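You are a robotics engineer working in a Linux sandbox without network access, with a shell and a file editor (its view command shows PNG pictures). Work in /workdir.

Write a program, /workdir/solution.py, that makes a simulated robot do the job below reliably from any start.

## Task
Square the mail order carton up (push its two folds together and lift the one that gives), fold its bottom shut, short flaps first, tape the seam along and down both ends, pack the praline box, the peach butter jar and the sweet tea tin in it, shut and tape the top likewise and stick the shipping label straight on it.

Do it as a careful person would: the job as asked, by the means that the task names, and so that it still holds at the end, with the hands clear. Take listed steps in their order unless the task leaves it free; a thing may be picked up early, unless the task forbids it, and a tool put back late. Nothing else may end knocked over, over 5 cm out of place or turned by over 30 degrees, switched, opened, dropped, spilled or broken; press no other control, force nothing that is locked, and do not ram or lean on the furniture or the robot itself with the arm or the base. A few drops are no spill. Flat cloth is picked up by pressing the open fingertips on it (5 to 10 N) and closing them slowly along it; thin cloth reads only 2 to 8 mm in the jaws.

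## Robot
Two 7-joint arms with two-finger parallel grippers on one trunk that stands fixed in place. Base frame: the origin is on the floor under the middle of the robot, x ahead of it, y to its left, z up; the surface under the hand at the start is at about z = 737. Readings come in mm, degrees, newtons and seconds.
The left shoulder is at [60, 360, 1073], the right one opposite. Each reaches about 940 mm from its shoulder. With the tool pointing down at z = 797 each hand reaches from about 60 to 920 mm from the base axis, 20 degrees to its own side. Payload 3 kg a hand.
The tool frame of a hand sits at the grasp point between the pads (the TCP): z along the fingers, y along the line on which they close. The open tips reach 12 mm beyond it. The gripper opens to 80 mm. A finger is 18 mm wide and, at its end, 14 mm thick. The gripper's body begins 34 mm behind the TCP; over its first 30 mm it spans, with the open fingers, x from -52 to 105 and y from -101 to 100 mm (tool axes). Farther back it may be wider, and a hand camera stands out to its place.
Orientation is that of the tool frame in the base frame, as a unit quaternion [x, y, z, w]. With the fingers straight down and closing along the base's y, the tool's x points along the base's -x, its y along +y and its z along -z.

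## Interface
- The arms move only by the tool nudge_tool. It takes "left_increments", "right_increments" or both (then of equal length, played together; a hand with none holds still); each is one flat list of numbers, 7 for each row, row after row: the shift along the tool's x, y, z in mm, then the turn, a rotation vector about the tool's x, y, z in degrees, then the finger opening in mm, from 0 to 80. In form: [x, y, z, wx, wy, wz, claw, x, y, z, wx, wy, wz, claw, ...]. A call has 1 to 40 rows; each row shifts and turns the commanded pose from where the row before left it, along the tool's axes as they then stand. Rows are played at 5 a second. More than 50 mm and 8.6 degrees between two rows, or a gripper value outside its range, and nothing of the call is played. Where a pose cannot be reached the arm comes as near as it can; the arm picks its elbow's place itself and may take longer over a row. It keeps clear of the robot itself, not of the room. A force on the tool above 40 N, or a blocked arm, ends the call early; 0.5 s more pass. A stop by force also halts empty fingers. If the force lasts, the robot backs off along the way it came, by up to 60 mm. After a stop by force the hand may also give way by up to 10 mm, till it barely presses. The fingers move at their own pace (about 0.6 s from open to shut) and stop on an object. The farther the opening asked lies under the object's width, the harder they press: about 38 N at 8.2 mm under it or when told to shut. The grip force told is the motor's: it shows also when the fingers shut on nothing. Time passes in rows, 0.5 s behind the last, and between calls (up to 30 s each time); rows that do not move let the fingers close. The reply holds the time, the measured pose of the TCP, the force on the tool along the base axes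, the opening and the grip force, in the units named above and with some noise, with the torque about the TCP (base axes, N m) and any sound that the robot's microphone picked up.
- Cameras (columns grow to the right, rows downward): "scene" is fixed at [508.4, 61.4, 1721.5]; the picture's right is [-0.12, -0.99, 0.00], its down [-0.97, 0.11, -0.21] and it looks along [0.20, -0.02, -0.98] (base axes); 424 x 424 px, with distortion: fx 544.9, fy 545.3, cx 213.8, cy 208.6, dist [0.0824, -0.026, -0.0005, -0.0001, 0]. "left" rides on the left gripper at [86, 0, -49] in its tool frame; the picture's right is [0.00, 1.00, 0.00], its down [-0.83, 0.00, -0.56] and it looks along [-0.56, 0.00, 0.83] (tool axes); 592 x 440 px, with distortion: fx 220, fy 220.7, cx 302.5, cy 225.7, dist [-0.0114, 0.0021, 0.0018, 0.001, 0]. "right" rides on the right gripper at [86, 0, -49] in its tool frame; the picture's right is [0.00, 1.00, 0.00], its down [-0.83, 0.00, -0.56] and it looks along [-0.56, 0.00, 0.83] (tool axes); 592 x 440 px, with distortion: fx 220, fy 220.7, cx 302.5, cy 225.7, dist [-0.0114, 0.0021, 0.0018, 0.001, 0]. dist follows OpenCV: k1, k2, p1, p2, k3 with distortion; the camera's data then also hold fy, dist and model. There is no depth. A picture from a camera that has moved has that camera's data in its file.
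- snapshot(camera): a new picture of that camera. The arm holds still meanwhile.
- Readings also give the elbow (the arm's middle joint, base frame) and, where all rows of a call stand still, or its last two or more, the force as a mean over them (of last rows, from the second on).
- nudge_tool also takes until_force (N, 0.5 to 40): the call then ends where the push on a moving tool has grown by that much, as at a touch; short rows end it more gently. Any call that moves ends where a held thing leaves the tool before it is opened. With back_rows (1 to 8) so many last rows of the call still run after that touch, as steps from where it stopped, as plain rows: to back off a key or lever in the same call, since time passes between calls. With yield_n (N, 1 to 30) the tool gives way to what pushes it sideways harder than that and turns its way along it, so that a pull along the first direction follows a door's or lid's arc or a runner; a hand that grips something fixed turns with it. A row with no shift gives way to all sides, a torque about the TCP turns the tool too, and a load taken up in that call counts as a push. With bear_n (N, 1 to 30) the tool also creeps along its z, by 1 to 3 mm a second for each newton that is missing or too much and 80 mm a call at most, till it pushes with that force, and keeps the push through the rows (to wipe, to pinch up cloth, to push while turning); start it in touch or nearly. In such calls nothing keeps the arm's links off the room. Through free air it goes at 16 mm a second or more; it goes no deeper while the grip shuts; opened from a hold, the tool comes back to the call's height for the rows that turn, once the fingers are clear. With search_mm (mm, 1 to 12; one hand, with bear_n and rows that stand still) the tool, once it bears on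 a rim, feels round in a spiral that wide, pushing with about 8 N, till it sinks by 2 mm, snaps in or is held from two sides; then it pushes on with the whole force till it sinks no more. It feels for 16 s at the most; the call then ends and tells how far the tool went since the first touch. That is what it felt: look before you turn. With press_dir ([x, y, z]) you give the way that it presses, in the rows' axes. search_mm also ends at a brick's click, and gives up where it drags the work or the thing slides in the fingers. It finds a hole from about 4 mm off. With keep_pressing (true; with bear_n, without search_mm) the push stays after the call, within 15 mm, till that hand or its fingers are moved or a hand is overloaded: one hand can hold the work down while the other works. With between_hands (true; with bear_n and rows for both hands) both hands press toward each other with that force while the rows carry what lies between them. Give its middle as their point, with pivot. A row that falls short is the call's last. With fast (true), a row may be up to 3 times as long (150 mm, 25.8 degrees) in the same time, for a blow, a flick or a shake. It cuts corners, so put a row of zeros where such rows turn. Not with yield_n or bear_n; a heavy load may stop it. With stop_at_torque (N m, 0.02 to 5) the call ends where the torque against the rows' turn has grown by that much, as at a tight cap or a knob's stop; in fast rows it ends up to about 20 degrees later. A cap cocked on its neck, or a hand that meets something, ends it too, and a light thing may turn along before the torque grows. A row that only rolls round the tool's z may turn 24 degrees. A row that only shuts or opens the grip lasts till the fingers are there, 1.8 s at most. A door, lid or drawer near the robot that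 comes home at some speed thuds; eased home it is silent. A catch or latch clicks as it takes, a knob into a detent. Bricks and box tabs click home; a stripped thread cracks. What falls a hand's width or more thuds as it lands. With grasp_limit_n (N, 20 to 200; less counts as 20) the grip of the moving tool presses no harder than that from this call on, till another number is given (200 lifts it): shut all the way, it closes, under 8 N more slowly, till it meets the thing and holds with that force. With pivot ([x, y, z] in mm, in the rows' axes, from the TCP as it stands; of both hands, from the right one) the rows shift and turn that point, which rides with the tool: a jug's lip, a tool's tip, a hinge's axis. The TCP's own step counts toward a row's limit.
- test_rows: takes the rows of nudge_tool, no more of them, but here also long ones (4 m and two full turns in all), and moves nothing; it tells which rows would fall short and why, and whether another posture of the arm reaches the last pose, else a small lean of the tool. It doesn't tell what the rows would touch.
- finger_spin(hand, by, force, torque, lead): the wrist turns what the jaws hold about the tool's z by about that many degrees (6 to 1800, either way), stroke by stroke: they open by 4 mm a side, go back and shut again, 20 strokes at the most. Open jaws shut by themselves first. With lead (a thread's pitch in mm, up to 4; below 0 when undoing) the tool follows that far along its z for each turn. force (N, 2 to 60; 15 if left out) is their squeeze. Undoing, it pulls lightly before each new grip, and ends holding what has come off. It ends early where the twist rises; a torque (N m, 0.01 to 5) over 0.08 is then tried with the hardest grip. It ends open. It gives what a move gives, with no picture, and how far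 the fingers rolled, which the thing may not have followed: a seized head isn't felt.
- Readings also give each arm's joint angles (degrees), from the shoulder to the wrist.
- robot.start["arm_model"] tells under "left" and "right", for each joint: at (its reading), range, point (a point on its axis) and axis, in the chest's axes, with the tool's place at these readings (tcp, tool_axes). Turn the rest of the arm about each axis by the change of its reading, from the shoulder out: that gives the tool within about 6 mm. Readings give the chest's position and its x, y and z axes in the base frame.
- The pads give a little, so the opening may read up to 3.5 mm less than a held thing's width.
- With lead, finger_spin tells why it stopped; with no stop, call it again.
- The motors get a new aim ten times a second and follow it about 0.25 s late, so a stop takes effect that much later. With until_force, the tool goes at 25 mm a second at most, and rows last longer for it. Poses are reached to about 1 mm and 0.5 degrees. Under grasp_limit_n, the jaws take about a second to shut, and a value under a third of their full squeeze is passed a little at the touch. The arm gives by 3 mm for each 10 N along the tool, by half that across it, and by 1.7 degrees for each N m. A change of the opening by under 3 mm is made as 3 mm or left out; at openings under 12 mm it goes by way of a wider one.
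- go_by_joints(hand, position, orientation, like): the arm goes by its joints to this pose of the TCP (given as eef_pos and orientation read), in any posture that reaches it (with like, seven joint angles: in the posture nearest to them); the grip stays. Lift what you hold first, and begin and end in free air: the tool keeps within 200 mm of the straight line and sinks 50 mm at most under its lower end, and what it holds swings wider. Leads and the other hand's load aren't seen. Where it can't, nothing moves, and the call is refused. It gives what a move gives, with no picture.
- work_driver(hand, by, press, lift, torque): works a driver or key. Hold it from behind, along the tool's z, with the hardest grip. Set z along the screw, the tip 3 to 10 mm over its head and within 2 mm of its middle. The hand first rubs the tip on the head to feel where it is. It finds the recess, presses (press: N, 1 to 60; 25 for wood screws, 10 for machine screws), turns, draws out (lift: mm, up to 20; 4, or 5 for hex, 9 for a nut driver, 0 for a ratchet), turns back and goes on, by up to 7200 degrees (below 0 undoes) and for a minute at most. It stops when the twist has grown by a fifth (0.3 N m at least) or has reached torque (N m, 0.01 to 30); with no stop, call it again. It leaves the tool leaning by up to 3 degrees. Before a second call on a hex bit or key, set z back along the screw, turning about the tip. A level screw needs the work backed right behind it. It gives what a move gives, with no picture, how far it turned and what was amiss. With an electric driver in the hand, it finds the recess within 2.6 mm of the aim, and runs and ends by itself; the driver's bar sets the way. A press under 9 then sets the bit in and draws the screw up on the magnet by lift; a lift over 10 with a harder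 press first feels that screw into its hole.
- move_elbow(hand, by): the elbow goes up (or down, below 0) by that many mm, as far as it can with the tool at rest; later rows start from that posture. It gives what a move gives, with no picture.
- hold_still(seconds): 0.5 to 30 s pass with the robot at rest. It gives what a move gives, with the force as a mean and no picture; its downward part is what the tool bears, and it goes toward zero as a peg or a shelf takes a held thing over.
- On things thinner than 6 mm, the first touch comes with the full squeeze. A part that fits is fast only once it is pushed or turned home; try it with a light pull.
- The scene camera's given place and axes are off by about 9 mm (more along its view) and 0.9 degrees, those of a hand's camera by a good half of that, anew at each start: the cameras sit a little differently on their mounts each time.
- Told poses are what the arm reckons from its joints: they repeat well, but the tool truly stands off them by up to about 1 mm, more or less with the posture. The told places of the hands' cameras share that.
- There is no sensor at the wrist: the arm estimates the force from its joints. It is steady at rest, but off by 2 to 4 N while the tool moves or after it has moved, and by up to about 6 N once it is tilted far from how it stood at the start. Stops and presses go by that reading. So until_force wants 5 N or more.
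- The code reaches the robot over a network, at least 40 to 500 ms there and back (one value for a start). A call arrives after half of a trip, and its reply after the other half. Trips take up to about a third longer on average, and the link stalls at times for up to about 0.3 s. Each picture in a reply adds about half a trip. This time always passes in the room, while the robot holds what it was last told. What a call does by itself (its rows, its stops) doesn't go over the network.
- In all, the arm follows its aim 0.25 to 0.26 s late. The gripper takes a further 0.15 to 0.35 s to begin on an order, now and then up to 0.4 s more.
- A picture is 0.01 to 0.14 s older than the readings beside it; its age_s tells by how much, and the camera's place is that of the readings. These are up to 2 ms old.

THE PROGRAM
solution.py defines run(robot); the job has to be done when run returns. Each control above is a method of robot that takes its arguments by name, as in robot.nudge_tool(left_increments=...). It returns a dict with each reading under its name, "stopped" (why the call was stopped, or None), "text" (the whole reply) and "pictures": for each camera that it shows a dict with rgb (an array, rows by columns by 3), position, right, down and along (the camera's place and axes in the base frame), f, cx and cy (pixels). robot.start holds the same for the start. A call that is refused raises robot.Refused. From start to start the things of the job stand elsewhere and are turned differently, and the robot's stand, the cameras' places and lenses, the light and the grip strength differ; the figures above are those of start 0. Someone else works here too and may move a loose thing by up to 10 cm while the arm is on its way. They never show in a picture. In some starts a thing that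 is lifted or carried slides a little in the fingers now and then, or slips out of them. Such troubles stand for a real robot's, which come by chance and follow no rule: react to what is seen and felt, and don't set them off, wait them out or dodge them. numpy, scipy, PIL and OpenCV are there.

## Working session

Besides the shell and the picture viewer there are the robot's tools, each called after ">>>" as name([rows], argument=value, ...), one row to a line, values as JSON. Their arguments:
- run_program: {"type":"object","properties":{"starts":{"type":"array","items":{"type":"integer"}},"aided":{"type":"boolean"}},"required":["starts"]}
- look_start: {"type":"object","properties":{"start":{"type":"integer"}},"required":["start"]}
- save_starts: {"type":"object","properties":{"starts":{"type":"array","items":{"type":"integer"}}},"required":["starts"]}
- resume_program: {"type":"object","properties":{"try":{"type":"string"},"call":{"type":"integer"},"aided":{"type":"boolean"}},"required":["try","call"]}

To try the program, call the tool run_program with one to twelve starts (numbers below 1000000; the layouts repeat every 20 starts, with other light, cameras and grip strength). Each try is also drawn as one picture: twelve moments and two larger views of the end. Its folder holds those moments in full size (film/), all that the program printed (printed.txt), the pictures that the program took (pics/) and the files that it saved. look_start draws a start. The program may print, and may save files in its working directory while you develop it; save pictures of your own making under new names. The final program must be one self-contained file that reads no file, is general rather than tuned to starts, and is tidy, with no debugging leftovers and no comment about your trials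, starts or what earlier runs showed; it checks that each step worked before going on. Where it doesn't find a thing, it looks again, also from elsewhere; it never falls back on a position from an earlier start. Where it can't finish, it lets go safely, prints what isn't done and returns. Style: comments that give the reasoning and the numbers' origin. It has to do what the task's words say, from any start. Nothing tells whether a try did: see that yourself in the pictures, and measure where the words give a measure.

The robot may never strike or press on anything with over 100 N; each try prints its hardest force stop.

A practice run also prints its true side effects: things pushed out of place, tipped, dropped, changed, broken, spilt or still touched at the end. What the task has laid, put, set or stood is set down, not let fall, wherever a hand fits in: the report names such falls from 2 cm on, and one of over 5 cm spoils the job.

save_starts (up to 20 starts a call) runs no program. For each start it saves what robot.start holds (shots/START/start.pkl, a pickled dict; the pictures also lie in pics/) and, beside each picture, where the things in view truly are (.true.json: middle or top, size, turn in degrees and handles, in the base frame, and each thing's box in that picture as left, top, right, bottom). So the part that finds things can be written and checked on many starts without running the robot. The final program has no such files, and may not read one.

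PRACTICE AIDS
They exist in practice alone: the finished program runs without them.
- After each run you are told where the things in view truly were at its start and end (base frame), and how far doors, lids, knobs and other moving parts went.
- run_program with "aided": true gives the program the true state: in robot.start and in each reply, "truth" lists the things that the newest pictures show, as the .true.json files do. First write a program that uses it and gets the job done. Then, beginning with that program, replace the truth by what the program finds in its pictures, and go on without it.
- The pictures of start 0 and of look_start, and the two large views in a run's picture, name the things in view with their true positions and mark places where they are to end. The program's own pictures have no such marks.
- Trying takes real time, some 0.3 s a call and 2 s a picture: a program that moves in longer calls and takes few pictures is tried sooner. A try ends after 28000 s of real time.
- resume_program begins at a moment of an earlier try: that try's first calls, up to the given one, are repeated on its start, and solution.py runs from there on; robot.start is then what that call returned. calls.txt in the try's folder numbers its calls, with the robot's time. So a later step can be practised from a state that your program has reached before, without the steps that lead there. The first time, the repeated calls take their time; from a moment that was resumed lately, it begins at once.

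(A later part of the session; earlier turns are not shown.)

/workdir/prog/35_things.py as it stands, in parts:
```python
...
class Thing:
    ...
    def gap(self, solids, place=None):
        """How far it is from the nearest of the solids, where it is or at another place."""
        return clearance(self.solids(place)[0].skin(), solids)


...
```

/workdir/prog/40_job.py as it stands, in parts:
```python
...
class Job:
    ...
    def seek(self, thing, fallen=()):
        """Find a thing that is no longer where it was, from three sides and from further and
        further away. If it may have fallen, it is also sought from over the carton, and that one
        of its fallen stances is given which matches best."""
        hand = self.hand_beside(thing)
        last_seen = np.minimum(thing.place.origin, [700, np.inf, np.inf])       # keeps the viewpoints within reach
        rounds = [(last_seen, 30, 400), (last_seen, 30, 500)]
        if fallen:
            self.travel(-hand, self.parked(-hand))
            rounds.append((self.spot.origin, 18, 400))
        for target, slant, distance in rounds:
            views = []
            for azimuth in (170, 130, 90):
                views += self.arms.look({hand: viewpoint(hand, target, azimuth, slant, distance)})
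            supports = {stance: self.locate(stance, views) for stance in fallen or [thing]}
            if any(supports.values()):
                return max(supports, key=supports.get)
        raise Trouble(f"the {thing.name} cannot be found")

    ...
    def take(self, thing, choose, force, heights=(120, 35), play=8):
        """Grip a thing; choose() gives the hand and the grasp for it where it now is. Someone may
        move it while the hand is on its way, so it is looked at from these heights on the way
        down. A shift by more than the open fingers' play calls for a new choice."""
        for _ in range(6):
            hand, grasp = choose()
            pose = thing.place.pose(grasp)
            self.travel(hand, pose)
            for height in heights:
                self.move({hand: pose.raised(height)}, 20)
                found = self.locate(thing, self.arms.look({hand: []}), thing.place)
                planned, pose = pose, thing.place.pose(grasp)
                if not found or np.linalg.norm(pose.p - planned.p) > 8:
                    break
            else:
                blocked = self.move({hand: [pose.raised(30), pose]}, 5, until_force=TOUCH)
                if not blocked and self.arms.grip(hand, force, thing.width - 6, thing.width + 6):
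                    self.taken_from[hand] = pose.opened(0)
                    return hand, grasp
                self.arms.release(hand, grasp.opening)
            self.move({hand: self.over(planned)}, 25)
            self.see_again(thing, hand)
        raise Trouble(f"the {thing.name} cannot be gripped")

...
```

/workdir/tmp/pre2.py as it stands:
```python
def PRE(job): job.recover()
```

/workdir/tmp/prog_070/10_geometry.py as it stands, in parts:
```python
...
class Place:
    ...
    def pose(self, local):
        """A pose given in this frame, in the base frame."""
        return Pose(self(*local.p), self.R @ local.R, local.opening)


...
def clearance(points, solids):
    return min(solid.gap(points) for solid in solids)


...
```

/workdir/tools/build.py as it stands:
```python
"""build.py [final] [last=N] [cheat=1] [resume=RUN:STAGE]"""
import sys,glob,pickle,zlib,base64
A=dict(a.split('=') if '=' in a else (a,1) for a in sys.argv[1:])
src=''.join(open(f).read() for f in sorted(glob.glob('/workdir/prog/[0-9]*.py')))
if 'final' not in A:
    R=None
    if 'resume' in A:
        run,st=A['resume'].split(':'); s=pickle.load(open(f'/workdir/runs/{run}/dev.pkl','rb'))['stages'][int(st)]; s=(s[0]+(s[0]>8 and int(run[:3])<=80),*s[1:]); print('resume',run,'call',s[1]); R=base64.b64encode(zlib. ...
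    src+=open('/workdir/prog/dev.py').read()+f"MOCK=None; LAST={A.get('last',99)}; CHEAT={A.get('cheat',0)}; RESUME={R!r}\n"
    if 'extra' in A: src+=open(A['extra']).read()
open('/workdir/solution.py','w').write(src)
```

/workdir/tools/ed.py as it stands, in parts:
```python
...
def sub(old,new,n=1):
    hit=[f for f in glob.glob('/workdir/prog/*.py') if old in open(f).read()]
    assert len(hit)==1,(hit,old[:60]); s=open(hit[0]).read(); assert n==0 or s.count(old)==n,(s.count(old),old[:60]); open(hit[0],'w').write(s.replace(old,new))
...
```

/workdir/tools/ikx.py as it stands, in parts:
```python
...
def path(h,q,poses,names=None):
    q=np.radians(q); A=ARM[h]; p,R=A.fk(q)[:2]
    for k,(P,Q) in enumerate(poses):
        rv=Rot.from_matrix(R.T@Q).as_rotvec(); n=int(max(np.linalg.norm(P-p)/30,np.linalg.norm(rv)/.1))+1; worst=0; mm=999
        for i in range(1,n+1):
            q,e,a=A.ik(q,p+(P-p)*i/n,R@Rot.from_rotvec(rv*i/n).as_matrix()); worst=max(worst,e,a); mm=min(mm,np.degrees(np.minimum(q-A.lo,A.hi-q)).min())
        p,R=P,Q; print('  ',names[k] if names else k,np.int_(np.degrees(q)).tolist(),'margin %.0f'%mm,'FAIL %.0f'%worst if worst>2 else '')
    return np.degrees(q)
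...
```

```bash
cd /workdir && export OMP_NUM_THREADS=1 && python - <<'E'
import sys
sys.path.insert(0,'tools')
from ed import *
sub("np.linalg.norm(pose.p - planned.p) > 8:","np.linalg.norm(pose.p - planned.p) > play:")
sub("return min(solid.gap(points) for solid in solids)","return min((solid.gap(points) for solid in solids), default=np.inf)")
sub('''further away. If it may have fallen, it is also sought from over the carton, and that one
        of its fallen stances is given which matches best."""''','''further away. If it has been dropped, it is also sought from over the carton, in each of
        the stances that it may have fallen into; the best match among these is given."""''')
E
cat tools/ed.py; python tools/build.py resume=072_start212:112 extra=tmp/pre2.py last=13; sed -n 805,1189p prog/40_job.py
```

```text
"""tiny edit helper: sub(file, old, new)"""
import glob
def sub(old,new,n=1):
    hit=[f for f in glob.glob('/workdir/prog/*.py') if old in open(f).read()]
    assert len(hit)==1,(hit,old[:60]); s=open(hit[0]).read(); assert n==0 or s.count(old)==n,(s.count(old),old[:60]); open(hit[0],'w').write(s.replace(old,new))
def method(name,new,indent=4):
    """replace a whole def (up to the next line with the same or less indentation)"""
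    import re
    head='\n'+' '*indent+f'def {name}('
    hit=[f for f in glob.glob('/workdir/prog/[0-9]*.py') if head in open(f).read()]; assert len(hit)==1,(name,hit)
    s=open(hit[0]).read(); assert s.count(head)==1,name; a=s.index(head)+1
    m=re.search(r'\n+(?= {0,%d}[^ \n])|\n*\Z'%indent,s[a:]); open(hit[0],'w').write(s[:a]+new.strip('\n')+s[a+m.start():])
resume 072_start212 call 362
                   for hand in BOTH})
        self.check_folded()

    # ---------------------------------------------------------------------------------
    # Taping
    # ---------------------------------------------------------------------------------

    def tape(self):
        if not self.tape_laid:          # a mishap on the gun's way back calls for no second strip
            self.retrieve_gun()
            self.hold_shut()
            self.take_gun()
            self.lay_tape()
            self.put_gun_back()
        self.check_tape()

    def hold_shut(self):
        """Press both long flaps down with the left hand, a finger on each, pitched back to leave
        room for the gun. It presses (18 N) near the middle, or the tape's pull would tip the carton.

        The fingers come down 10 mm outside the flaps' edges, for an edge sticks to a pad and
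        then drags the carton aside."""
        box = self.box
        holding = tip_at(box(-17, 0, box.top), axes(slanting(box.ex, 38), UP), None, -1)
        wide = np.clip(2 * (HALF_WIDTH + 10 - FLAP * sin(min(box.angles[LEFT], box.angles[RIGHT]))), 64, 80)
        halfway = Pose(box(-30, 30, box.top + 140), axes(box.R @ [0.4, -0.2, -1], box.ey), wide)
        self.move({LEFT: [halfway, holding.raised(75)]})
        self.move({LEFT: holding.raised(12)}, 6)
        holding = holding.moved(5 * box.ey)     # the right palm will pass close by the left camera
        self.move({LEFT: holding.raised(5).opened(52)}, 2)
        self.arms.press(LEFT, holding, 10)
        box = self.see_box(SHUT, holder=LEFT)
        if not -3 < box.local(holding.p)[1] < 15:
            raise Trouble("the fingers are not astride the seam")

    def take_gun(self):
        """Bring the gun over the carton, nose down. There the left camera shows whether its roller
        is where the grip puts it. A gun that has slid down in the fingers is put back and taken
        anew; up to 11 mm off, the 48 mm tape still has a good hold on both flaps."""
        box, holding = self.box, self.arms.aim[LEFT]
        way_in = [gun_at(box, 134, box.top + 60, 60).moved(-150 * box.ey), gun_at(box, 120, box.top + 50, 86)]
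        for leeway in range(7, 12):
            self.take(self.gun, lambda: (RIGHT, GUN_GRIP), HARDEST)
            self.gun_home, self.gun_astray = self.gun_home or self.gun.place, True
            self.move({RIGHT: self.arms.aim[RIGHT].raised(30), LEFT: holding}, 5)
            lifted = self.arms.aim[RIGHT].raised(60)
            self.move({RIGHT: [lifted, lifted._replace(p=box(20, -290, box.top + 110)), *way_in]}, 20, 6)
            self.move({RIGHT: gun_at(box, 84, box.top + 36, 92)}, 10)
            self.arms.wait(0.5)
            roller = box(84, 0, box.top + 36) + self.arms.lag(RIGHT)
            (aside, above), support = roller_offset(self.arms.picture(LEFT), roller, box.ey)
            if support > 0.35 and max(aside, -above) < leeway:
                return
            self.move({RIGHT: way_in[::-1]}, 20, 6)
            self.put_gun_back()
        raise Trouble("the tape gun does not sit right in the fingers")

    def put_gun_back(self):
        home = self.gun_home.pose(GUN_GRIP).opened(0)
        self.travel(RIGHT, home, 25)
        self.put_down(RIGHT, home)
        self.gun.place, self.gun_astray = self.gun_home, False
        self.move({RIGHT: self.over(home).opened(80)})

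    def retrieve_gun(self):
        """If the gun has slipped out of the hand, bring it back onto its plate and to its place,
        to within half of the 5 cm and 30 degrees that are allowed."""
        if not self.gun_astray:
            return
        home = self.gun_home
        for _ in range(4):
            self.gun.place = home.toward(self.spot, 0.3)        # it is somewhere along that way
            gun = self.seek(self.gun, FALLEN_GUNS)
            if gun.roll == 0 and gun.place.distance(home) < 25 and abs(wrap(gun.place.yaw - home.yaw)) < 15:
                self.gun.place, self.gun_astray = gun.place, False
                self.see_box()
                return
            self.bring_gun_home(gun)
        raise Trouble("the tape gun cannot be laid back in its place")

    def bring_gun_home(self, gun):
        solids, way = self.obstacles(self.gun), []

        def choose():
            for grasp, laying in gun.handlings():
                start, way[:] = gun.place.pose(grasp), map(self.gun_home.pose, laying)
                # If a good stands under the palm, the handle's end is let go that much higher.
                ends = [end for end in map(way.pop().raised, steps(0, 60, 4)) if ease(RIGHT, end, solids) > 2]
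                if ends and ease(RIGHT, start, solids + gun.solids()) > 2 and self.can_fetch(RIGHT, start, []):
                    way.append(ends[0])
                    return RIGHT, grasp
            raise Trouble("the tape gun has fallen where the hand cannot get at it")

        self.take(gun, choose, GENTLE, heights=[140], play=25)      # from closer by, too little of it shows
        if len(way) == 1:
            self.arms.grip(RIGHT, HARDEST, 0, 80)
        lifted = self.arms.aim[RIGHT].raised(340)
        self.move({RIGHT: lifted}, 10)
        self.move({RIGHT: lifted._replace(p=self.over(way[0]).p)}, 20)      # away from the carton before it turns
        self.travel(RIGHT, way[0], 20)
        self.move({RIGHT: [*way[:-1], way[-1].raised(20)]}, 10, 5)
        self.put_down(RIGHT, way[-1])
        self.move({RIGHT: self.over(way[0]).opened(80)})

    def roller_at(self, x, z, dip):
        """The right hand's pose with the roller's axle at x along the seam and z above the carton's top."""
        return gun_at(self.box, x, self.box.top + z, dip)

    def touch_wall(self, side, z, dip):
        """Bring the roller (12 mm in radius) up to the far (1) or the near wall (-1) until the
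        tape is heard to rip off the roll, as it does where it takes hold. Gives the axle's x."""
        for gap in range(18, -4, -2):
            self.move({RIGHT: self.roller_at(side * (END + gap), z, dip)}, 3)
            if "rip" in self.arms.heard:
                break
        return side * (END + gap)

    def lay_tape(self):
        """Roll the tape up the far wall, along the seam and down the near wall, and cut it. Its
        ends come out about 60 mm long. The roller keeps 4 mm off the carton's corners, where it
        would catch on the flaps' edges; the taut tape wraps them by itself."""
        box, gun = self.box, self.roller_at
        self.move({RIGHT: [gun(END + 25, 30, 86), gun(END + 24, -52, 86)]}, 10)
        unloaded = max(0, self.arms.lag(RIGHT)[2])      # a long carry may end some mm off its aim
        far = self.touch_wall(1, -52, 86)
        # Sideways the gun gives about 1.4 mm a newton, so it is led well into the wall.
        self.move({RIGHT: [gun(far - 3, -50, 86), gun(far - 5, -42, 85), gun(far - 6, -5, 81)]}, 3)
        self.move({RIGHT: [gun(far + 6, -2, 86), gun(far + 8, 8, 88), gun(END + 8, 16, 90), gun(END - 8, 16, 94)]}, 3)
        self.arms.press(RIGHT, gun(END - 8, 11, 94), unloaded + 3)
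        self.move({RIGHT: self.arms.aim[RIGHT].moved(-18 * box.ex)}, 5)
        if self.arms.pose(RIGHT).opening > self.arms.held[RIGHT] + 5:       # the handle levers the fingers open
            raise Trouble("the tape gun has caught on the carton")
        rolling = self.arms.aim[RIGHT].raised(self.arms.lag(RIGHT)[2] - unloaded - 4)       # 7 N
        self.pin_beside_seam()
        self.move({RIGHT: [rolling, rolling.moved(-176 * box.ex)]}, 5)
        round_corner = [gun(-END - 16 * sin(a), 16 * cos(a), 94 - 0.95 * a) for a in steps(0, 90, 15)]
        self.move({RIGHT: [*round_corner, gun(-END - 20, -15, 6)]}, 10, 4)
        near = self.touch_wall(-1, -15, 6)
        self.move({RIGHT: [gun(near + 2, -25, 6), gun(near + 2, -54, 6)]}, 4)
        self.move({RIGHT: gun(near - 5, -54, 6)}, 3)
        # Raising the handle swings the blade, 26 mm from the roller's axle, against the tape until
        # that snaps. The axle backs away meanwhile, so that the blade stays off the board.
        for dip, gap in ((40, 3), (50, 3), (55, 3), (60, 2), (64, 1), (68, -1), (70, -3)):
            self.move({RIGHT: gun(near - gap - max(0, 26 * cos(116 - dip) - 12), -54, dip)}, 40, 2)
            if "snap" in self.arms.heard:
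                break
        self.tape_laid = True
        self.move({RIGHT: gun(-END - 50, -58, dip)}, 4)
        self.move({RIGHT: gun(-END - 50, 60, dip)}, 20)
        self.move({RIGHT: gun(-END, 80, dip).moved(-250 * box.ey), LEFT: self.beside_seam().raised(120)})

    def beside_seam(self):
        """The left hand on the left long flap, leaning out of the gun's way."""
        return tip_at(self.box(-20, 58, self.box.top), leaning(self.box, LEFT, 35), 80, 1)

    def pin_beside_seam(self):
        """Once the roller keeps the flaps down, the left hand leaves the seam and pins the carton
        at its side (16 N) against the tape's pull."""
        box, astride, beside = self.box, self.arms.aim[LEFT], self.beside_seam()
        halfway = Pose(box(-70, 130, box.top + 70), axes(box.R @ [0.4, -0.5, -1], box.ey), 80)
        away = [astride.moved(box.R @ shift) for shift in ([0, 0, 12], [-30, 0, 45], [-60, 120, 70])]
        self.move({LEFT: [*away, halfway, beside.raised(40), beside.raised(8)]})
        self.arms.press(LEFT, beside, 9)

    def check_tape(self):
        """One camera looks back at the far wall, the other at the near one; both see the seam."""
        box, hand = self.box, self.nearer_hand()
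        beyond = Pose(box(160, hand * 15, box.top + 50), axes(slanting(box.ex, 25), heading(box.yaw + hand * 25)), 80)
        views = self.arms.look({hand: [self.watching(hand), beyond.raised(60), beyond], -hand: self.parked(-hand)})
        self.move({hand: [beyond.raised(60), self.parked(hand)]})
        views += self.arms.look({-hand: viewpoint(-hand, box(-60, 0, box.top), 150, 45, 260)})
        self.move({-hand: self.watching(-hand)})
        self.tape_laid = False
        bare = [part for part, support in box.tape_support(views).items() if support < 0.45]
        if bare:
            raise Trouble(f"no tape shows on the {' and the '.join(bare)}")

    # ---------------------------------------------------------------------------------
    # Turning the carton over and packing it
    # ---------------------------------------------------------------------------------

    def turn_over(self):
        """Turn the carton over between the fingertips of both hands, pressed on its long walls.

        The wrists have to stay above the table, so it goes in two quarter turns, with a new hold
        while it rests on its end wall. The heights along the way keep its lowest corner off the
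        table, and the hands travel along x so that it ends up where it stood."""
        self.check_room()
        box = self.see_box(SHUT)

        def hold(way, gap, step):
            """way: (x, z, angle) of the point between the hands; gap: from the tips to the walls."""
            paths = {hand: [] for hand in BOTH}
            for (x, z, angle), hand in itertools.product(way, BOTH):
                tilt = 13 * cos(angle)      # lifts the wrists; from 17 degrees on the pads lose their hold
                R = turn(box.ey, angle) @ turn(box.ex, hand * tilt) @ axes(-hand * box.ey, -UP)
                y = hand * (HALF_WIDTH + SKIN + gap + FINGER_HALF * abs(sin(tilt)))
                paths[hand].append(tip_at(box(x, y, z), R, 40))
            self.move(paths, step)

        def carry(way, step):
            hold(way, -7, step)             # a squeeze of 13 N
            if (self.arms.lag(LEFT) - self.arms.lag(RIGHT)) @ box.ey < 6:
                raise Trouble("the carton is not between the hands")

        self.move({hand: Pose(box(-60, hand * 130, 240), leaning(box, hand, 45), 40) for hand in BOTH})
        hold([(-60, 190, 0)], 25, 40)
        hold([(-60, 152, 0)], 12, 40)       # 20 mm from the taped bottom, which stiffens the walls
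        carry([(-60, 152, 0)], 3)
        carry([(-60, 190, 0)], 12)
        carry([(a - 60, 190 + min(1.1 * a, 47), a) for a in steps(0, 75, 15)], 20)
        carry([(32, 220, 90), (32, 175, 90)], 15)
        carry([(32, 164, 90)], 3)           # the hold is END + 60 from the wall it now rests on
        hold([(32, 164, 90), (-35, 146, 90)], 6, 10)
        carry([(-35, 146, 90)], 3)
        carry([(-35, 178, 90)] + [(0.8 * a - 107, 190, a) for a in steps(105, 180, 15)] + [(37, 103, 180)], 20)
        carry([(37, 91, 180)], 3)           # the second hold is 91 mm from the bottom
        hold([(37, 91, 180)], 10, 5)
        self.move({hand: [Pose(box(0, hand * 130, 150), axes(-UP - 3 * hand * box.ey, UP), 30),
                          Pose(box(0, hand * 150, 260), axes(-UP - 0.7 * hand * box.ey, -box.ex))] for hand in BOTH})
        self.box = Carton(box, UPRIGHT)

    def packing_pose(self, good, hand):
        """The praline box goes lengthwise into the far half: with the palm at the rim it stands
        on its lower edge, and settles as it is let go. The jar and the tin go side by side into
        the near half, also set down on an edge, tilted by 13 degrees to lift the palm over the
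        near flap."""
        box = self.box
        if good is self.praline:
            # Near the end of the arm's reach the wrist leans back, which gains 4 mm a degree.
            lean = np.clip((20 - reach_left(hand, Pose(box(36, 0, 68), axes(-UP, -box.ex)))) / 4, 0, 8)
            return Pose(box(36 - lean, 0, 68 + lean), axes(slanting(box.ex, lean), -box.ex))
        side = LEFT if good is self.tin else RIGHT
        height = FLOOR + (good.size[2] - 4) * cos(13) + 26 * sin(13)
        return Pose(box(-43, side * 33, height), axes(slanting(-box.ex, 13), hand * box.ey))

    def pack_good(self, good):
        def carrying(hand, grasp):
            """The way comes in from the side, above the spread flaps: that is within reach, and
            off the upright far flap."""
            start, middle, end = rolling_over(hand, good.place.pose(grasp).opened(0).raised(160),
                                              self.packing_pose(good, hand).raised(155))
            return [start, middle.moved(-max(0, self.box.local(middle.p)[0]) * self.box.ex), end]

        def choose():
            for hand, grasp in self.good_grasps(good, good.place, True):
                if self.can_fetch(hand, good.place.pose(grasp), carrying(hand, grasp)):
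                    return hand, grasp
            raise Trouble(f"the {good.name} cannot be packed from where it is")

        hand, grasp = self.take(good, choose, GENTLE)
        end = self.packing_pose(good, hand)
        self.move({hand: [self.arms.aim[hand].raised(40), *carrying(hand, grasp)], -hand: self.parked(-hand)})
        self.put_down(hand, end.raised(1), leeway=18)       # slid further than that, it would have fallen
        for pose in (end.raised(170).opened(80), viewpoint(hand, end.p, 130, 5, 280)):
            views = self.arms.look({hand: pose})
            place, support = good.shape.find(views, self.table_z + FLOOR, Place(end.p, self.box.yaw))
            # The walls hide a part of its outline, so less support will do than on the table.
            if support > 0.6 * good.least_support and self.box.contains(place):
                self.on_table.remove(good)
                self.see_box()
                return
        raise Trouble(f"the {good.name} does not show in the carton")

    def pack(self):
        for good in self.goods:
            if good in self.on_table:
                self.pack_good(good)

    # ---------------------------------------------------------------------------------
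    # The label
    # ---------------------------------------------------------------------------------

    def see_label(self):
        """Look at the label from close by, until it shows where it was expected."""
        for _ in range(4):
            before = self.label.place
            views = self.arms.look({LEFT: [self.parked(LEFT), viewpoint(LEFT, before(-20, 0, 75), 150, 50, 230)]})
            if not self.locate(self.label, views, before):
                self.seek(self.label)
            elif before.distance(self.label.place) < 8:
                return
        raise Trouble("the label cannot be made out on its feeder")

    def peeling(self):
        """The poses before the label, pinching its free end (which has no glue), and with the
        label drawn its own length up and back off the feeder. The fingers dip by 35 degrees to
        keep the wrist above the table."""
        place = self.label.place
        pinch = Pose(place(-44.5, 0, 92), axes(slanting(place.ex, 55), place.ey), 40)
        return pinch.moved(-40 * place.ex - 7 * UP), pinch, pinch.moved(58 * UP - 89 * place.ex).opened(0)

    def make_way_to_label(self):
        """The hand comes at the label low down. If the parcel is within 10 mm of its way, push it
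        along the table's edge with two spread fingers, which keep it from turning."""
        before, pinch, peeled = self.peeling()
        swept = np.vstack([hand_points(pose) for pose in (before, pinch, pinch.toward(peeled, 0.5), peeled)])
        for _ in range(3):
            box = self.see_box(SHUT)
            parcel = standing(2 * HALF_LENGTH, 2 * HALF_WIDTH, box.top)
            if parcel.gap(box.local(swept)) > 10:
                return
            shift = next(s for s in itertools.count(0, 5) if parcel.gap(box.local(swept + s * self.edge.ey)) > 22)
            beside = tip_at(box(0, HALF_WIDTH + 12, 64), leaning(box, LEFT, 15), 80, -1)
            self.move({LEFT: [beside.raised(120), beside.raised(55)], RIGHT: self.parked(RIGHT)})
            self.move({LEFT: [beside, beside.moved(-(shift + 10) * self.edge.ey)]}, 5)
            self.box = Carton(Place(box.origin - shift * self.edge.ey, box.yaw), UPRIGHT, SHUT)
            self.move({LEFT: self.arms.aim[LEFT].moved(20 * box.ey + 120 * UP)}, 15)
        raise Trouble("the parcel stays in the way to the label")

    def peel_label(self):
        before, pinch, peeled = self.peeling()
        self.arms.set_posture(LEFT, ELBOW_OUT)
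        self.move({LEFT: before.raised(100)})
        self.move({LEFT: before}, 10)
        # The closing fingers tilt the label's end up, so the hand rises with it.
        self.move({LEFT: [pinch.raised(-below).opened(12 + 4 * below) for below in range(7, -1, -1)]}, 5)
        if not self.arms.grip(LEFT, HARDEST, -1, 2):
            raise Trouble("the fingers do not shut on the label")
        self.move({LEFT: peeled}, 4)

    def label_skew(self):
        """Paper is too thin to be felt in the fingers, so the right camera checks that it hangs
        there, and at what angle. That is good to 3 degrees, so under 6 counts as straight."""
        tool = self.arms.pose(LEFT)

        def hanging(x):
            aside, out, skew, droop = x
            R = tool.R @ turn([0, 1, 0], skew) @ turn([1, 0, 0], droop)
            return HANGING_LABEL.posed(tool.p + tool.R @ [aside, 0, out], R)

        for azimuth in (75, 95):
            views = self.arms.look({RIGHT: viewpoint(RIGHT, tool.backed(-60).p, azimuth, 60, 260)})
            fits = [refine(views, hanging, [0, 0, skew, droop], [2, 2, 2, 3])
                    for skew in (-10, 0, 10) for droop in (0, 10)]
            (_, _, skew, _), support = max(fits, key=lambda fit: fit[1])
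            if support > 0.35:
                return skew if abs(skew) > 6 else 0
        raise Trouble("the label is not in the fingers")

    def stick_label(self):
        """Set the label's far end on the carton, swing the rest down about it and dab it fast.
        As on the instruction sheet it lies lengthwise beside the seam."""
        self.see_label()
        self.make_way_to_label()
        self.see_label()
        self.peel_label()
        box = self.box
        middle = Place(box(0, -33, box.top), box.yaw)

        def laying(angle, skew=0):
            # The first 28 mm of the label follow the fingers, which dip by 50 degrees; the other
            # 78 mm lean on its far end at this angle.
            R = axes(slanting(box.ex, 40), box.ey) @ turn([0, 1, 0], -skew)
            return Pose(middle(55 - 78 * cos(angle) - 28 * cos(50), 0, 78 * sin(angle) + 28 * sin(50)), R)

        def dabbing(x):
            return tip_at(middle(x, 0, -4), leaning(box, RIGHT, 0))     # 7 N

        aside = self.parked(RIGHT).moved(-80 * box.ey)
        self.move({LEFT: [self.arms.aim[LEFT].raised(90), laying(59).raised(27)], RIGHT: aside}, 20)
        skew = self.label_skew()
        self.move({LEFT: laying(59, skew).raised(27), RIGHT: aside})
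        self.move({LEFT: laying(59, skew)}, 5)
        self.move({LEFT: [laying(a, skew) for a in steps(59, 1, 5)]})
        self.arms.release(LEFT, 14)
        clear = laying(1, skew).backed(25)      # the lower finger slides out from under the label's end
        self.move({LEFT: clear}, 3)
        self.move({LEFT: [clear.raised(100), clear.moved(200 * UP + 250 * box.ey), self.parked(LEFT)]})
        # Four dabs with the shut fingertips, 28 mm across, cover its length.
        self.move({RIGHT: [dabbing(39).raised(70), dabbing(39).raised(20)]})
        self.move({RIGHT: [dabbing(x).raised(h) for x in (39, 13, -13, -39) for h in (16, 4, 0, 0, 0, 16)]}, 9)
        self.move({RIGHT: dabbing(-39).raised(100)})

    def check_label(self):
        """Its outline and its white paper have to show on the parcel. This also leaves the hands clear."""
        box = self.see_box()
        views = [self.arms.picture(hand) for hand in BOTH]
        top = Place(box(0, 0, box.top), box.yaw)
        place, support = STUCK_LABEL.find(views, top.origin[2], top)
        paper = place.origin + LABEL_FACE @ place.R.T
        if support < 0.4 or max(view.sample(view.tint(grey), paper).mean() for view in views) < 0.5:
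            raise Trouble("the label does not show on the carton")
        if abs(wrap(place.yaw - box.yaw, 180)) > 5:
            raise Trouble("the label is crooked")
```

>>> resume_program(try="072_start212", call=362, aided=true)

```text
start 212: the program ran to its end; ended at 793 s after 43 calls; force stops 0; side effects: mo tea was dropped, not set down; sweet tea tin was let fall 14 cm into its place; picture: runs/082_start212/film.png
truly, at the start (base frame, mm): mail order carton middle [716.0, -35.0, 733.0], turned -86.0 degrees; praline box middle [690.0, 268.0, 751.0], turned 178.0 degrees; mail order carton inside top [671.0, -38.0, 805.0], turned -86.0 degrees; peach butter jar middle [651.0, -360.0, 764.0], turned -76.0 degrees; sweet tea tin middle [652.0, 172.0, 765.0], turned -172.0 degrees; shipping label middle [812.0, 177.0, 806.0], turned -86.0 degrees; mail order carton back bottom flap middle [638.0, -180.0, 742.0], turned to 0.0 degrees (shut 90.0, open 0.0); mail order carton back wall middle [725.0, -174.0, 742.0], turned to 178.0 degrees (shut 90.0, open 0.0); mail order carton front bottom flap middle [629.0, -40.0, 733.0], turned to 0.0 degrees (shut 90.0, open 0.0); mail order carton left bottom flap middle [631.0, -10.0, 739.0], turned to 0.0 degrees (shut 90.0, open 0.0); mail order carton back top flap middle [811.0, -169.0, 742.0], turned to 0.0 degrees (shut 90.0, open 0.0); mail order carton left wall middle [714.0, -5.0, 739.0], turned to 2.0 degrees (shut 90.0, open 0.0); mail order carton front top flap middle [802.0, -29.0, 733.0], turned to 0.0 degrees (shut 90.0, open 0.0); mail order carton left top flap middle [796.0, 1.0, 739.0], turned to 0.0 degrees (shut 90.0, open 0.0); red tape gun middle [794.0,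 -417.0, 760.0], turned 14.0 degrees; label feeder middle [843.0, 179.0, 769.0], turned -86.0 degrees
truly, at the end (base frame, mm): mail order carton middle [660.0, -100.0, 784.0], turned -176.0 degrees; praline box middle [684.0, -30.0, 758.0], turned 3.0 degrees; mail order carton inside top [656.0, -29.0, 739.0], turned -176.0 degrees; peach butter jar middle [601.0, -66.0, 772.0], turned 106.0 degrees; sweet tea tin middle [581.0, -3.0, 772.0], turned -86.0 degrees; shipping label middle [812.0, 177.0, 806.0], turned -86.0 degrees; mail order carton back top flap middle [648.0, 75.0, 850.0], turned to -64.7 degrees (shut 90.0, open 0.0); mail order carton front top flap middle [662.0, -133.0, 849.0], turned to -65.1 degrees (shut 90.0, open 0.0); mail order carton right top flap middle [525.0, -37.0, 852.0], turned to -53.9 degrees (shut 90.0, open 0.0); mail order carton back wall middle [650.0, 43.0, 784.0], turned to 90.4 degrees (shut 90.0, open 0.0); mail order carton right wall middle [554.0, -35.0, 784.0], turned to 89.6 degrees (shut 90.0, open 0.0); mail order carton left top flap middle [756.0, -22.0, 866.0], turned to 1.2 degrees (shut 90.0, open 0.0); mail order carton back bottom flap middle [653.0, 8.0, 733.0], turned to 90.0 degrees (shut 90.0, open 0.0); mail order carton front bottom flap middle [658.0, -65.0, 733.0], turned to 90.0 degrees (shut 90.0, open 0.0); mail order carton right bottom flap middle [589.0, -33.0, 737.0], turned to 89.7 degrees (shut 90.0, open 0.0); mail order carton left wall middle [757.0, -22.0, 784.0], turned to 89.6 degrees (shut 90.0, open 0.0)
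truly, parts that move: mail order carton back bottom flap turns from 90 (shut) to 0 (open) degrees: 0 at the start, 0 to 90.1 on the way, 90 at the end; mail order carton back wall turns from 90 (shut) to 0 (open) degrees: 178 at the start, 90.4 to 178 on the way, 90.4 at the end; mail order carton front bottom flap turns from 90 (shut) to 0 (open) degrees: 0 at the start, 0 to 90.1 on the way, 90 at the end; mail order carton left bottom flap turns from 90 (shut) to 0 (open) degrees: 0 at the start, 0 to 89.7 on the way, 89.7 at the end; mail order carton back top flap turns from 90 (shut) to 0 (open) degrees: 0 at the start, -64.8 to 0 on the way, -64.7 at the end; mail order carton left wall turns from 90 (shut) to 0 (open) degrees: 2 at the start, 2 to 89.6 on the way, 89.6 at the end; mail order carton front top flap turns from 90 (shut) to 0 (open) degrees: 0 at the start, -65.3 to 0 on the way, -65.1 at the end; mail order carton left top flap turns from 90 (shut) to 0 (open) degrees: 0 at the start, 0 to 1.2 on the way, 1.2 at the end
```

```bash
cd /workdir && cat runs/082_start212/printed.txt | head -20; cut -c1-230 runs/082_start212/log.txt | tail -75
```

```text
== STAGE 13 pack call 362
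#363 back_off:1220 nu t734 l[0,0,0]F[0,-1,-2]w51 r[0,0,0]F[0,1,-1]w80 w90 b[? 90 90 90] t[1 -54 -65 -65] in[656,-29,739] y-176 
#364 back_off:1220 nu t736 l[0,0,0]F[-1,-1,-1]w65 r[0,0,0]F[0,1,-1]w80 w90 b[? 90 90 90] t[1 -54 -65 -65] in[656,-29,739] y-176 {'heard': 'thud'}
#365 back_off:1223 nu t737 l[-1,0,1]F[-1,0,-3]w65 r[0,0,0]F[0,0,-1]w80 w90 b[? 90 90 90] t[1 -54 -65 -65] in[656,-29,739] y-176 
#366 back_off:1224 nu t739 l[0,0,-1]F[-1,1,-4]w65 r[0,0,0]F[0,1,-1]w80 w90 b[? 90 90 90] t[1 -54 -65 -65] in[656,-29,739] y-176 
#368 travel:1344 nu t742 l[-2,0,1]F[-1,-1,-2]w80 r[0,0,0]F[0,0,-1]w80 w90 b[? 90 90 90] t[1 -54 -65 -65] in[656,-29,739] y-176 
#370 travel:1344 nu t743 l[-2,-1,1]F[-1,-1,-2]w80 r[0,0,0]F[1,0,-1]w80 w90 b[? 90 90 90] t[1 -54 -65 -65] in[656,-29,739] y-176 
#371 see_box:1188 nu t745 l[-2,-1,1]F[0,0,-4]w80 r[0,1,0]F[-1,1,-1]w80 w90 b[? 90 90 90] t[1 -54 -65 -65] in[656,-29,739] y-176 
#372 see_box:1188 ho t746 l[-2,0,1]F[0,0,-4]w80 r[0,1,0]F[-1,1,-1]w80 w90 b[? 90 90 90] t[1 -54 -65 -65] in[656,-29,739] y-176 
  FIT Carton [0, 1] [655.9, -28.7, 732.8] 3.8 s0.53 c90 [-56, 1, -66, -66] err[-0.4, -0.3] 0.2 w90 b[? 90 90 90] t[1 -54 -65 -65] in[656, -29, 739] y-176 1.1s
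#376 travel:1344 nu t750 l[0,0,0]F[0,0,-1]w80 r[0,0,0]F[0,1,-2]w80 w90 b[90 90 ? 90] t[1 -54 -65 -65] in[656,-29,739] y-176 
#377 seek:1166 nu t752 l[1,0,0]F[0,0,-1]w80 r[0,0,0]F[0,1,-2]w80 w90 b[? 90 90 ?] t[1 -54 -65 -65] in[656,-29,739] y-176 
#378 seek:1166 ho t754 l[0,0,0]F[-1,0,-2]w80 r[0,0,0]F[0,1,-2]w80 w90 b[? 90 90 ?] t[1 -54 -65 -65] in[656,-29,739] y-176 
#380 seek:1166 nu t756 l[0,1,0]F[-1,0,-2]w80 r[0,0,0]F[0,1,-2]w80 w90 b[? 90 90 ?] t[1 -54 -65 -65] in[656,-29,739] y-176 
#381 seek:1166 ho t757 l[0,1,0]F[-1,-1,-3]w80 r[0,0,0]F[0,1,-2]w80 w90 b[? 90 90 ?] t[1 -54 -65 -65] in[656,-29,739] y-176 
#383 seek:1166 nu t759 l[0,0,0]F[-3,0,-2]w80 r[0,0,0]F[0,1,-1]w80 w? b[? 90 90 ?] t[1 -54 -65 -65] in[656,-29,739] y-176 
#384 seek:1166 ho t760 l[0,-1,0]F[-2,0,-2]w80 r[0,0,0]F[0,1,-1]w80 w? b[? 90 90 ?] t[1 -54 -65 -65] in[656,-29,739] y-176 
  FIT tin [2, 3, 4] [601.6, 521.7, 732.8] 3.8 s0.10 err[-55.7, -522.2] 0.2 tilt0 0.8s
  FIT shape [2, 3, 4] [756.9, 464.4, 732.8] 273.9 s0.26  1.9s
#386 seek:1166 nu t766 l[-2,1,-1]F[-1,0,-4]w80 r[0,0,0]F[0,0,-2]w80 w90 b[? 90 90 ?] t[1 -54 -65 -65] in[656,-29,739] y-176 
#387 seek:1166 ho t767 l[-1,1,-1]F[0,0,-2]w80 r[0,0,0]F[0,0,-2]w80 w90 b[? 90 90 ?] t[1 -54 -65 -65] in[656,-29,739] y-176 
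#389 seek:1166 nu t769 l[0,-1,0]F[-1,-1,-2]w80 r[0,0,0]F[0,0,-1]w80 w90 b[? 90 90 ?] t[1 -54 -65 -65] in[656,-29,739] y-176 
#390 seek:1166 ho t770 l[0,-1,0]F[-1,-1,-2]w80 r[0,0,0]F[0,0,-1]w80 w90 b[? 90 90 ?] t[1 -54 -65 -65] in[656,-29,739] y-176 
#392 seek:1166 nu t772 l[0,1,1]F[-1,0,-1]w80 r[0,0,0]F[0,0,-1]w80 w90 b[? 90 90 ?] t[1 -54 -65 -65] in[656,-29,739] y-176 
#393 seek:1166 ho t774 l[0,1,1]F[-1,0,-1]w80 r[0,0,0]F[0,0,-1]w80 w90 b[? 90 90 ?] t[1 -54 -65 -65] in[656,-29,739] y-176 
  FIT tin [5, 6, 7] [581.2, 633.0, 732.8] 4.3 s0.17 err[-48.0, -634.2] -0.3 tilt0 0.8s
  FIT shape [5, 6, 7] [851.4, 478.0, 732.8] 274.2 s0.27  1.8s
#395 seek:1166 nu t780 l[-1,0,-1]F[-2,1,-2]w80 r[0,0,0]F[0,1,0]w80 w90 b[? 90 90 90] t[1 -54 -65 -65] in[656,-29,739] y-176 
#396 seek:1166 ho t781 l[-1,0,-2]F[0,0,-3]w80 r[0,0,0]F[0,1,0]w80 w90 b[? 90 90 90] t[1 -54 -65 -65] in[656,-29,739] y-176 
#398 seek:1166 nu t783 l[0,0,0]F[0,-1,-2]w80 r[0,0,0]F[0,1,0]w80 w90 b[? 90 90 90] t[1 -54 -65 -65] in[656,-29,739] y-176 
#399 seek:1166 ho t784 l[0,0,0]F[0,-1,-2]w80 r[0,0,0]F[0,1,0]w80 w90 b[? 90 90 90] t[1 -54 -65 -65] in[656,-29,739] y-176 
#401 seek:1166 nu t786 l[0,0,0]F[-1,0,-2]w80 r[0,0,0]F[0,1,0]w80 w90 b[90 90 ? 90] t[1 -54 -65 -65] in[656,-29,739] y-176 
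#402 seek:1166 ho t788 l[0,0,0]F[0,0,-2]w80 r[0,0,0]F[0,1,0]w80 w90 b[90 90 ? 90] t[1 -54 -65 -65] in[656,-29,739] y-176 
  FIT tin [8, 9, 10] [580.3, -5.3, 732.8] 4.4 s0.48 err[0.9, 2.2] -0.4 tilt0 0.8s
  FIT shape [8, 9, 10] [579.2, -2.8, 732.8] 91.8 s0.34  1.7s
#405 travel:1344 nu t793 l[-1,0,-1]F[0,0,-2]w80 r[0,0,0]F[0,1,0]w80 w90 b[? 90 90 90] t[1 -54 -65 -65] in[656,-29,739] y-176 
== DONE
```

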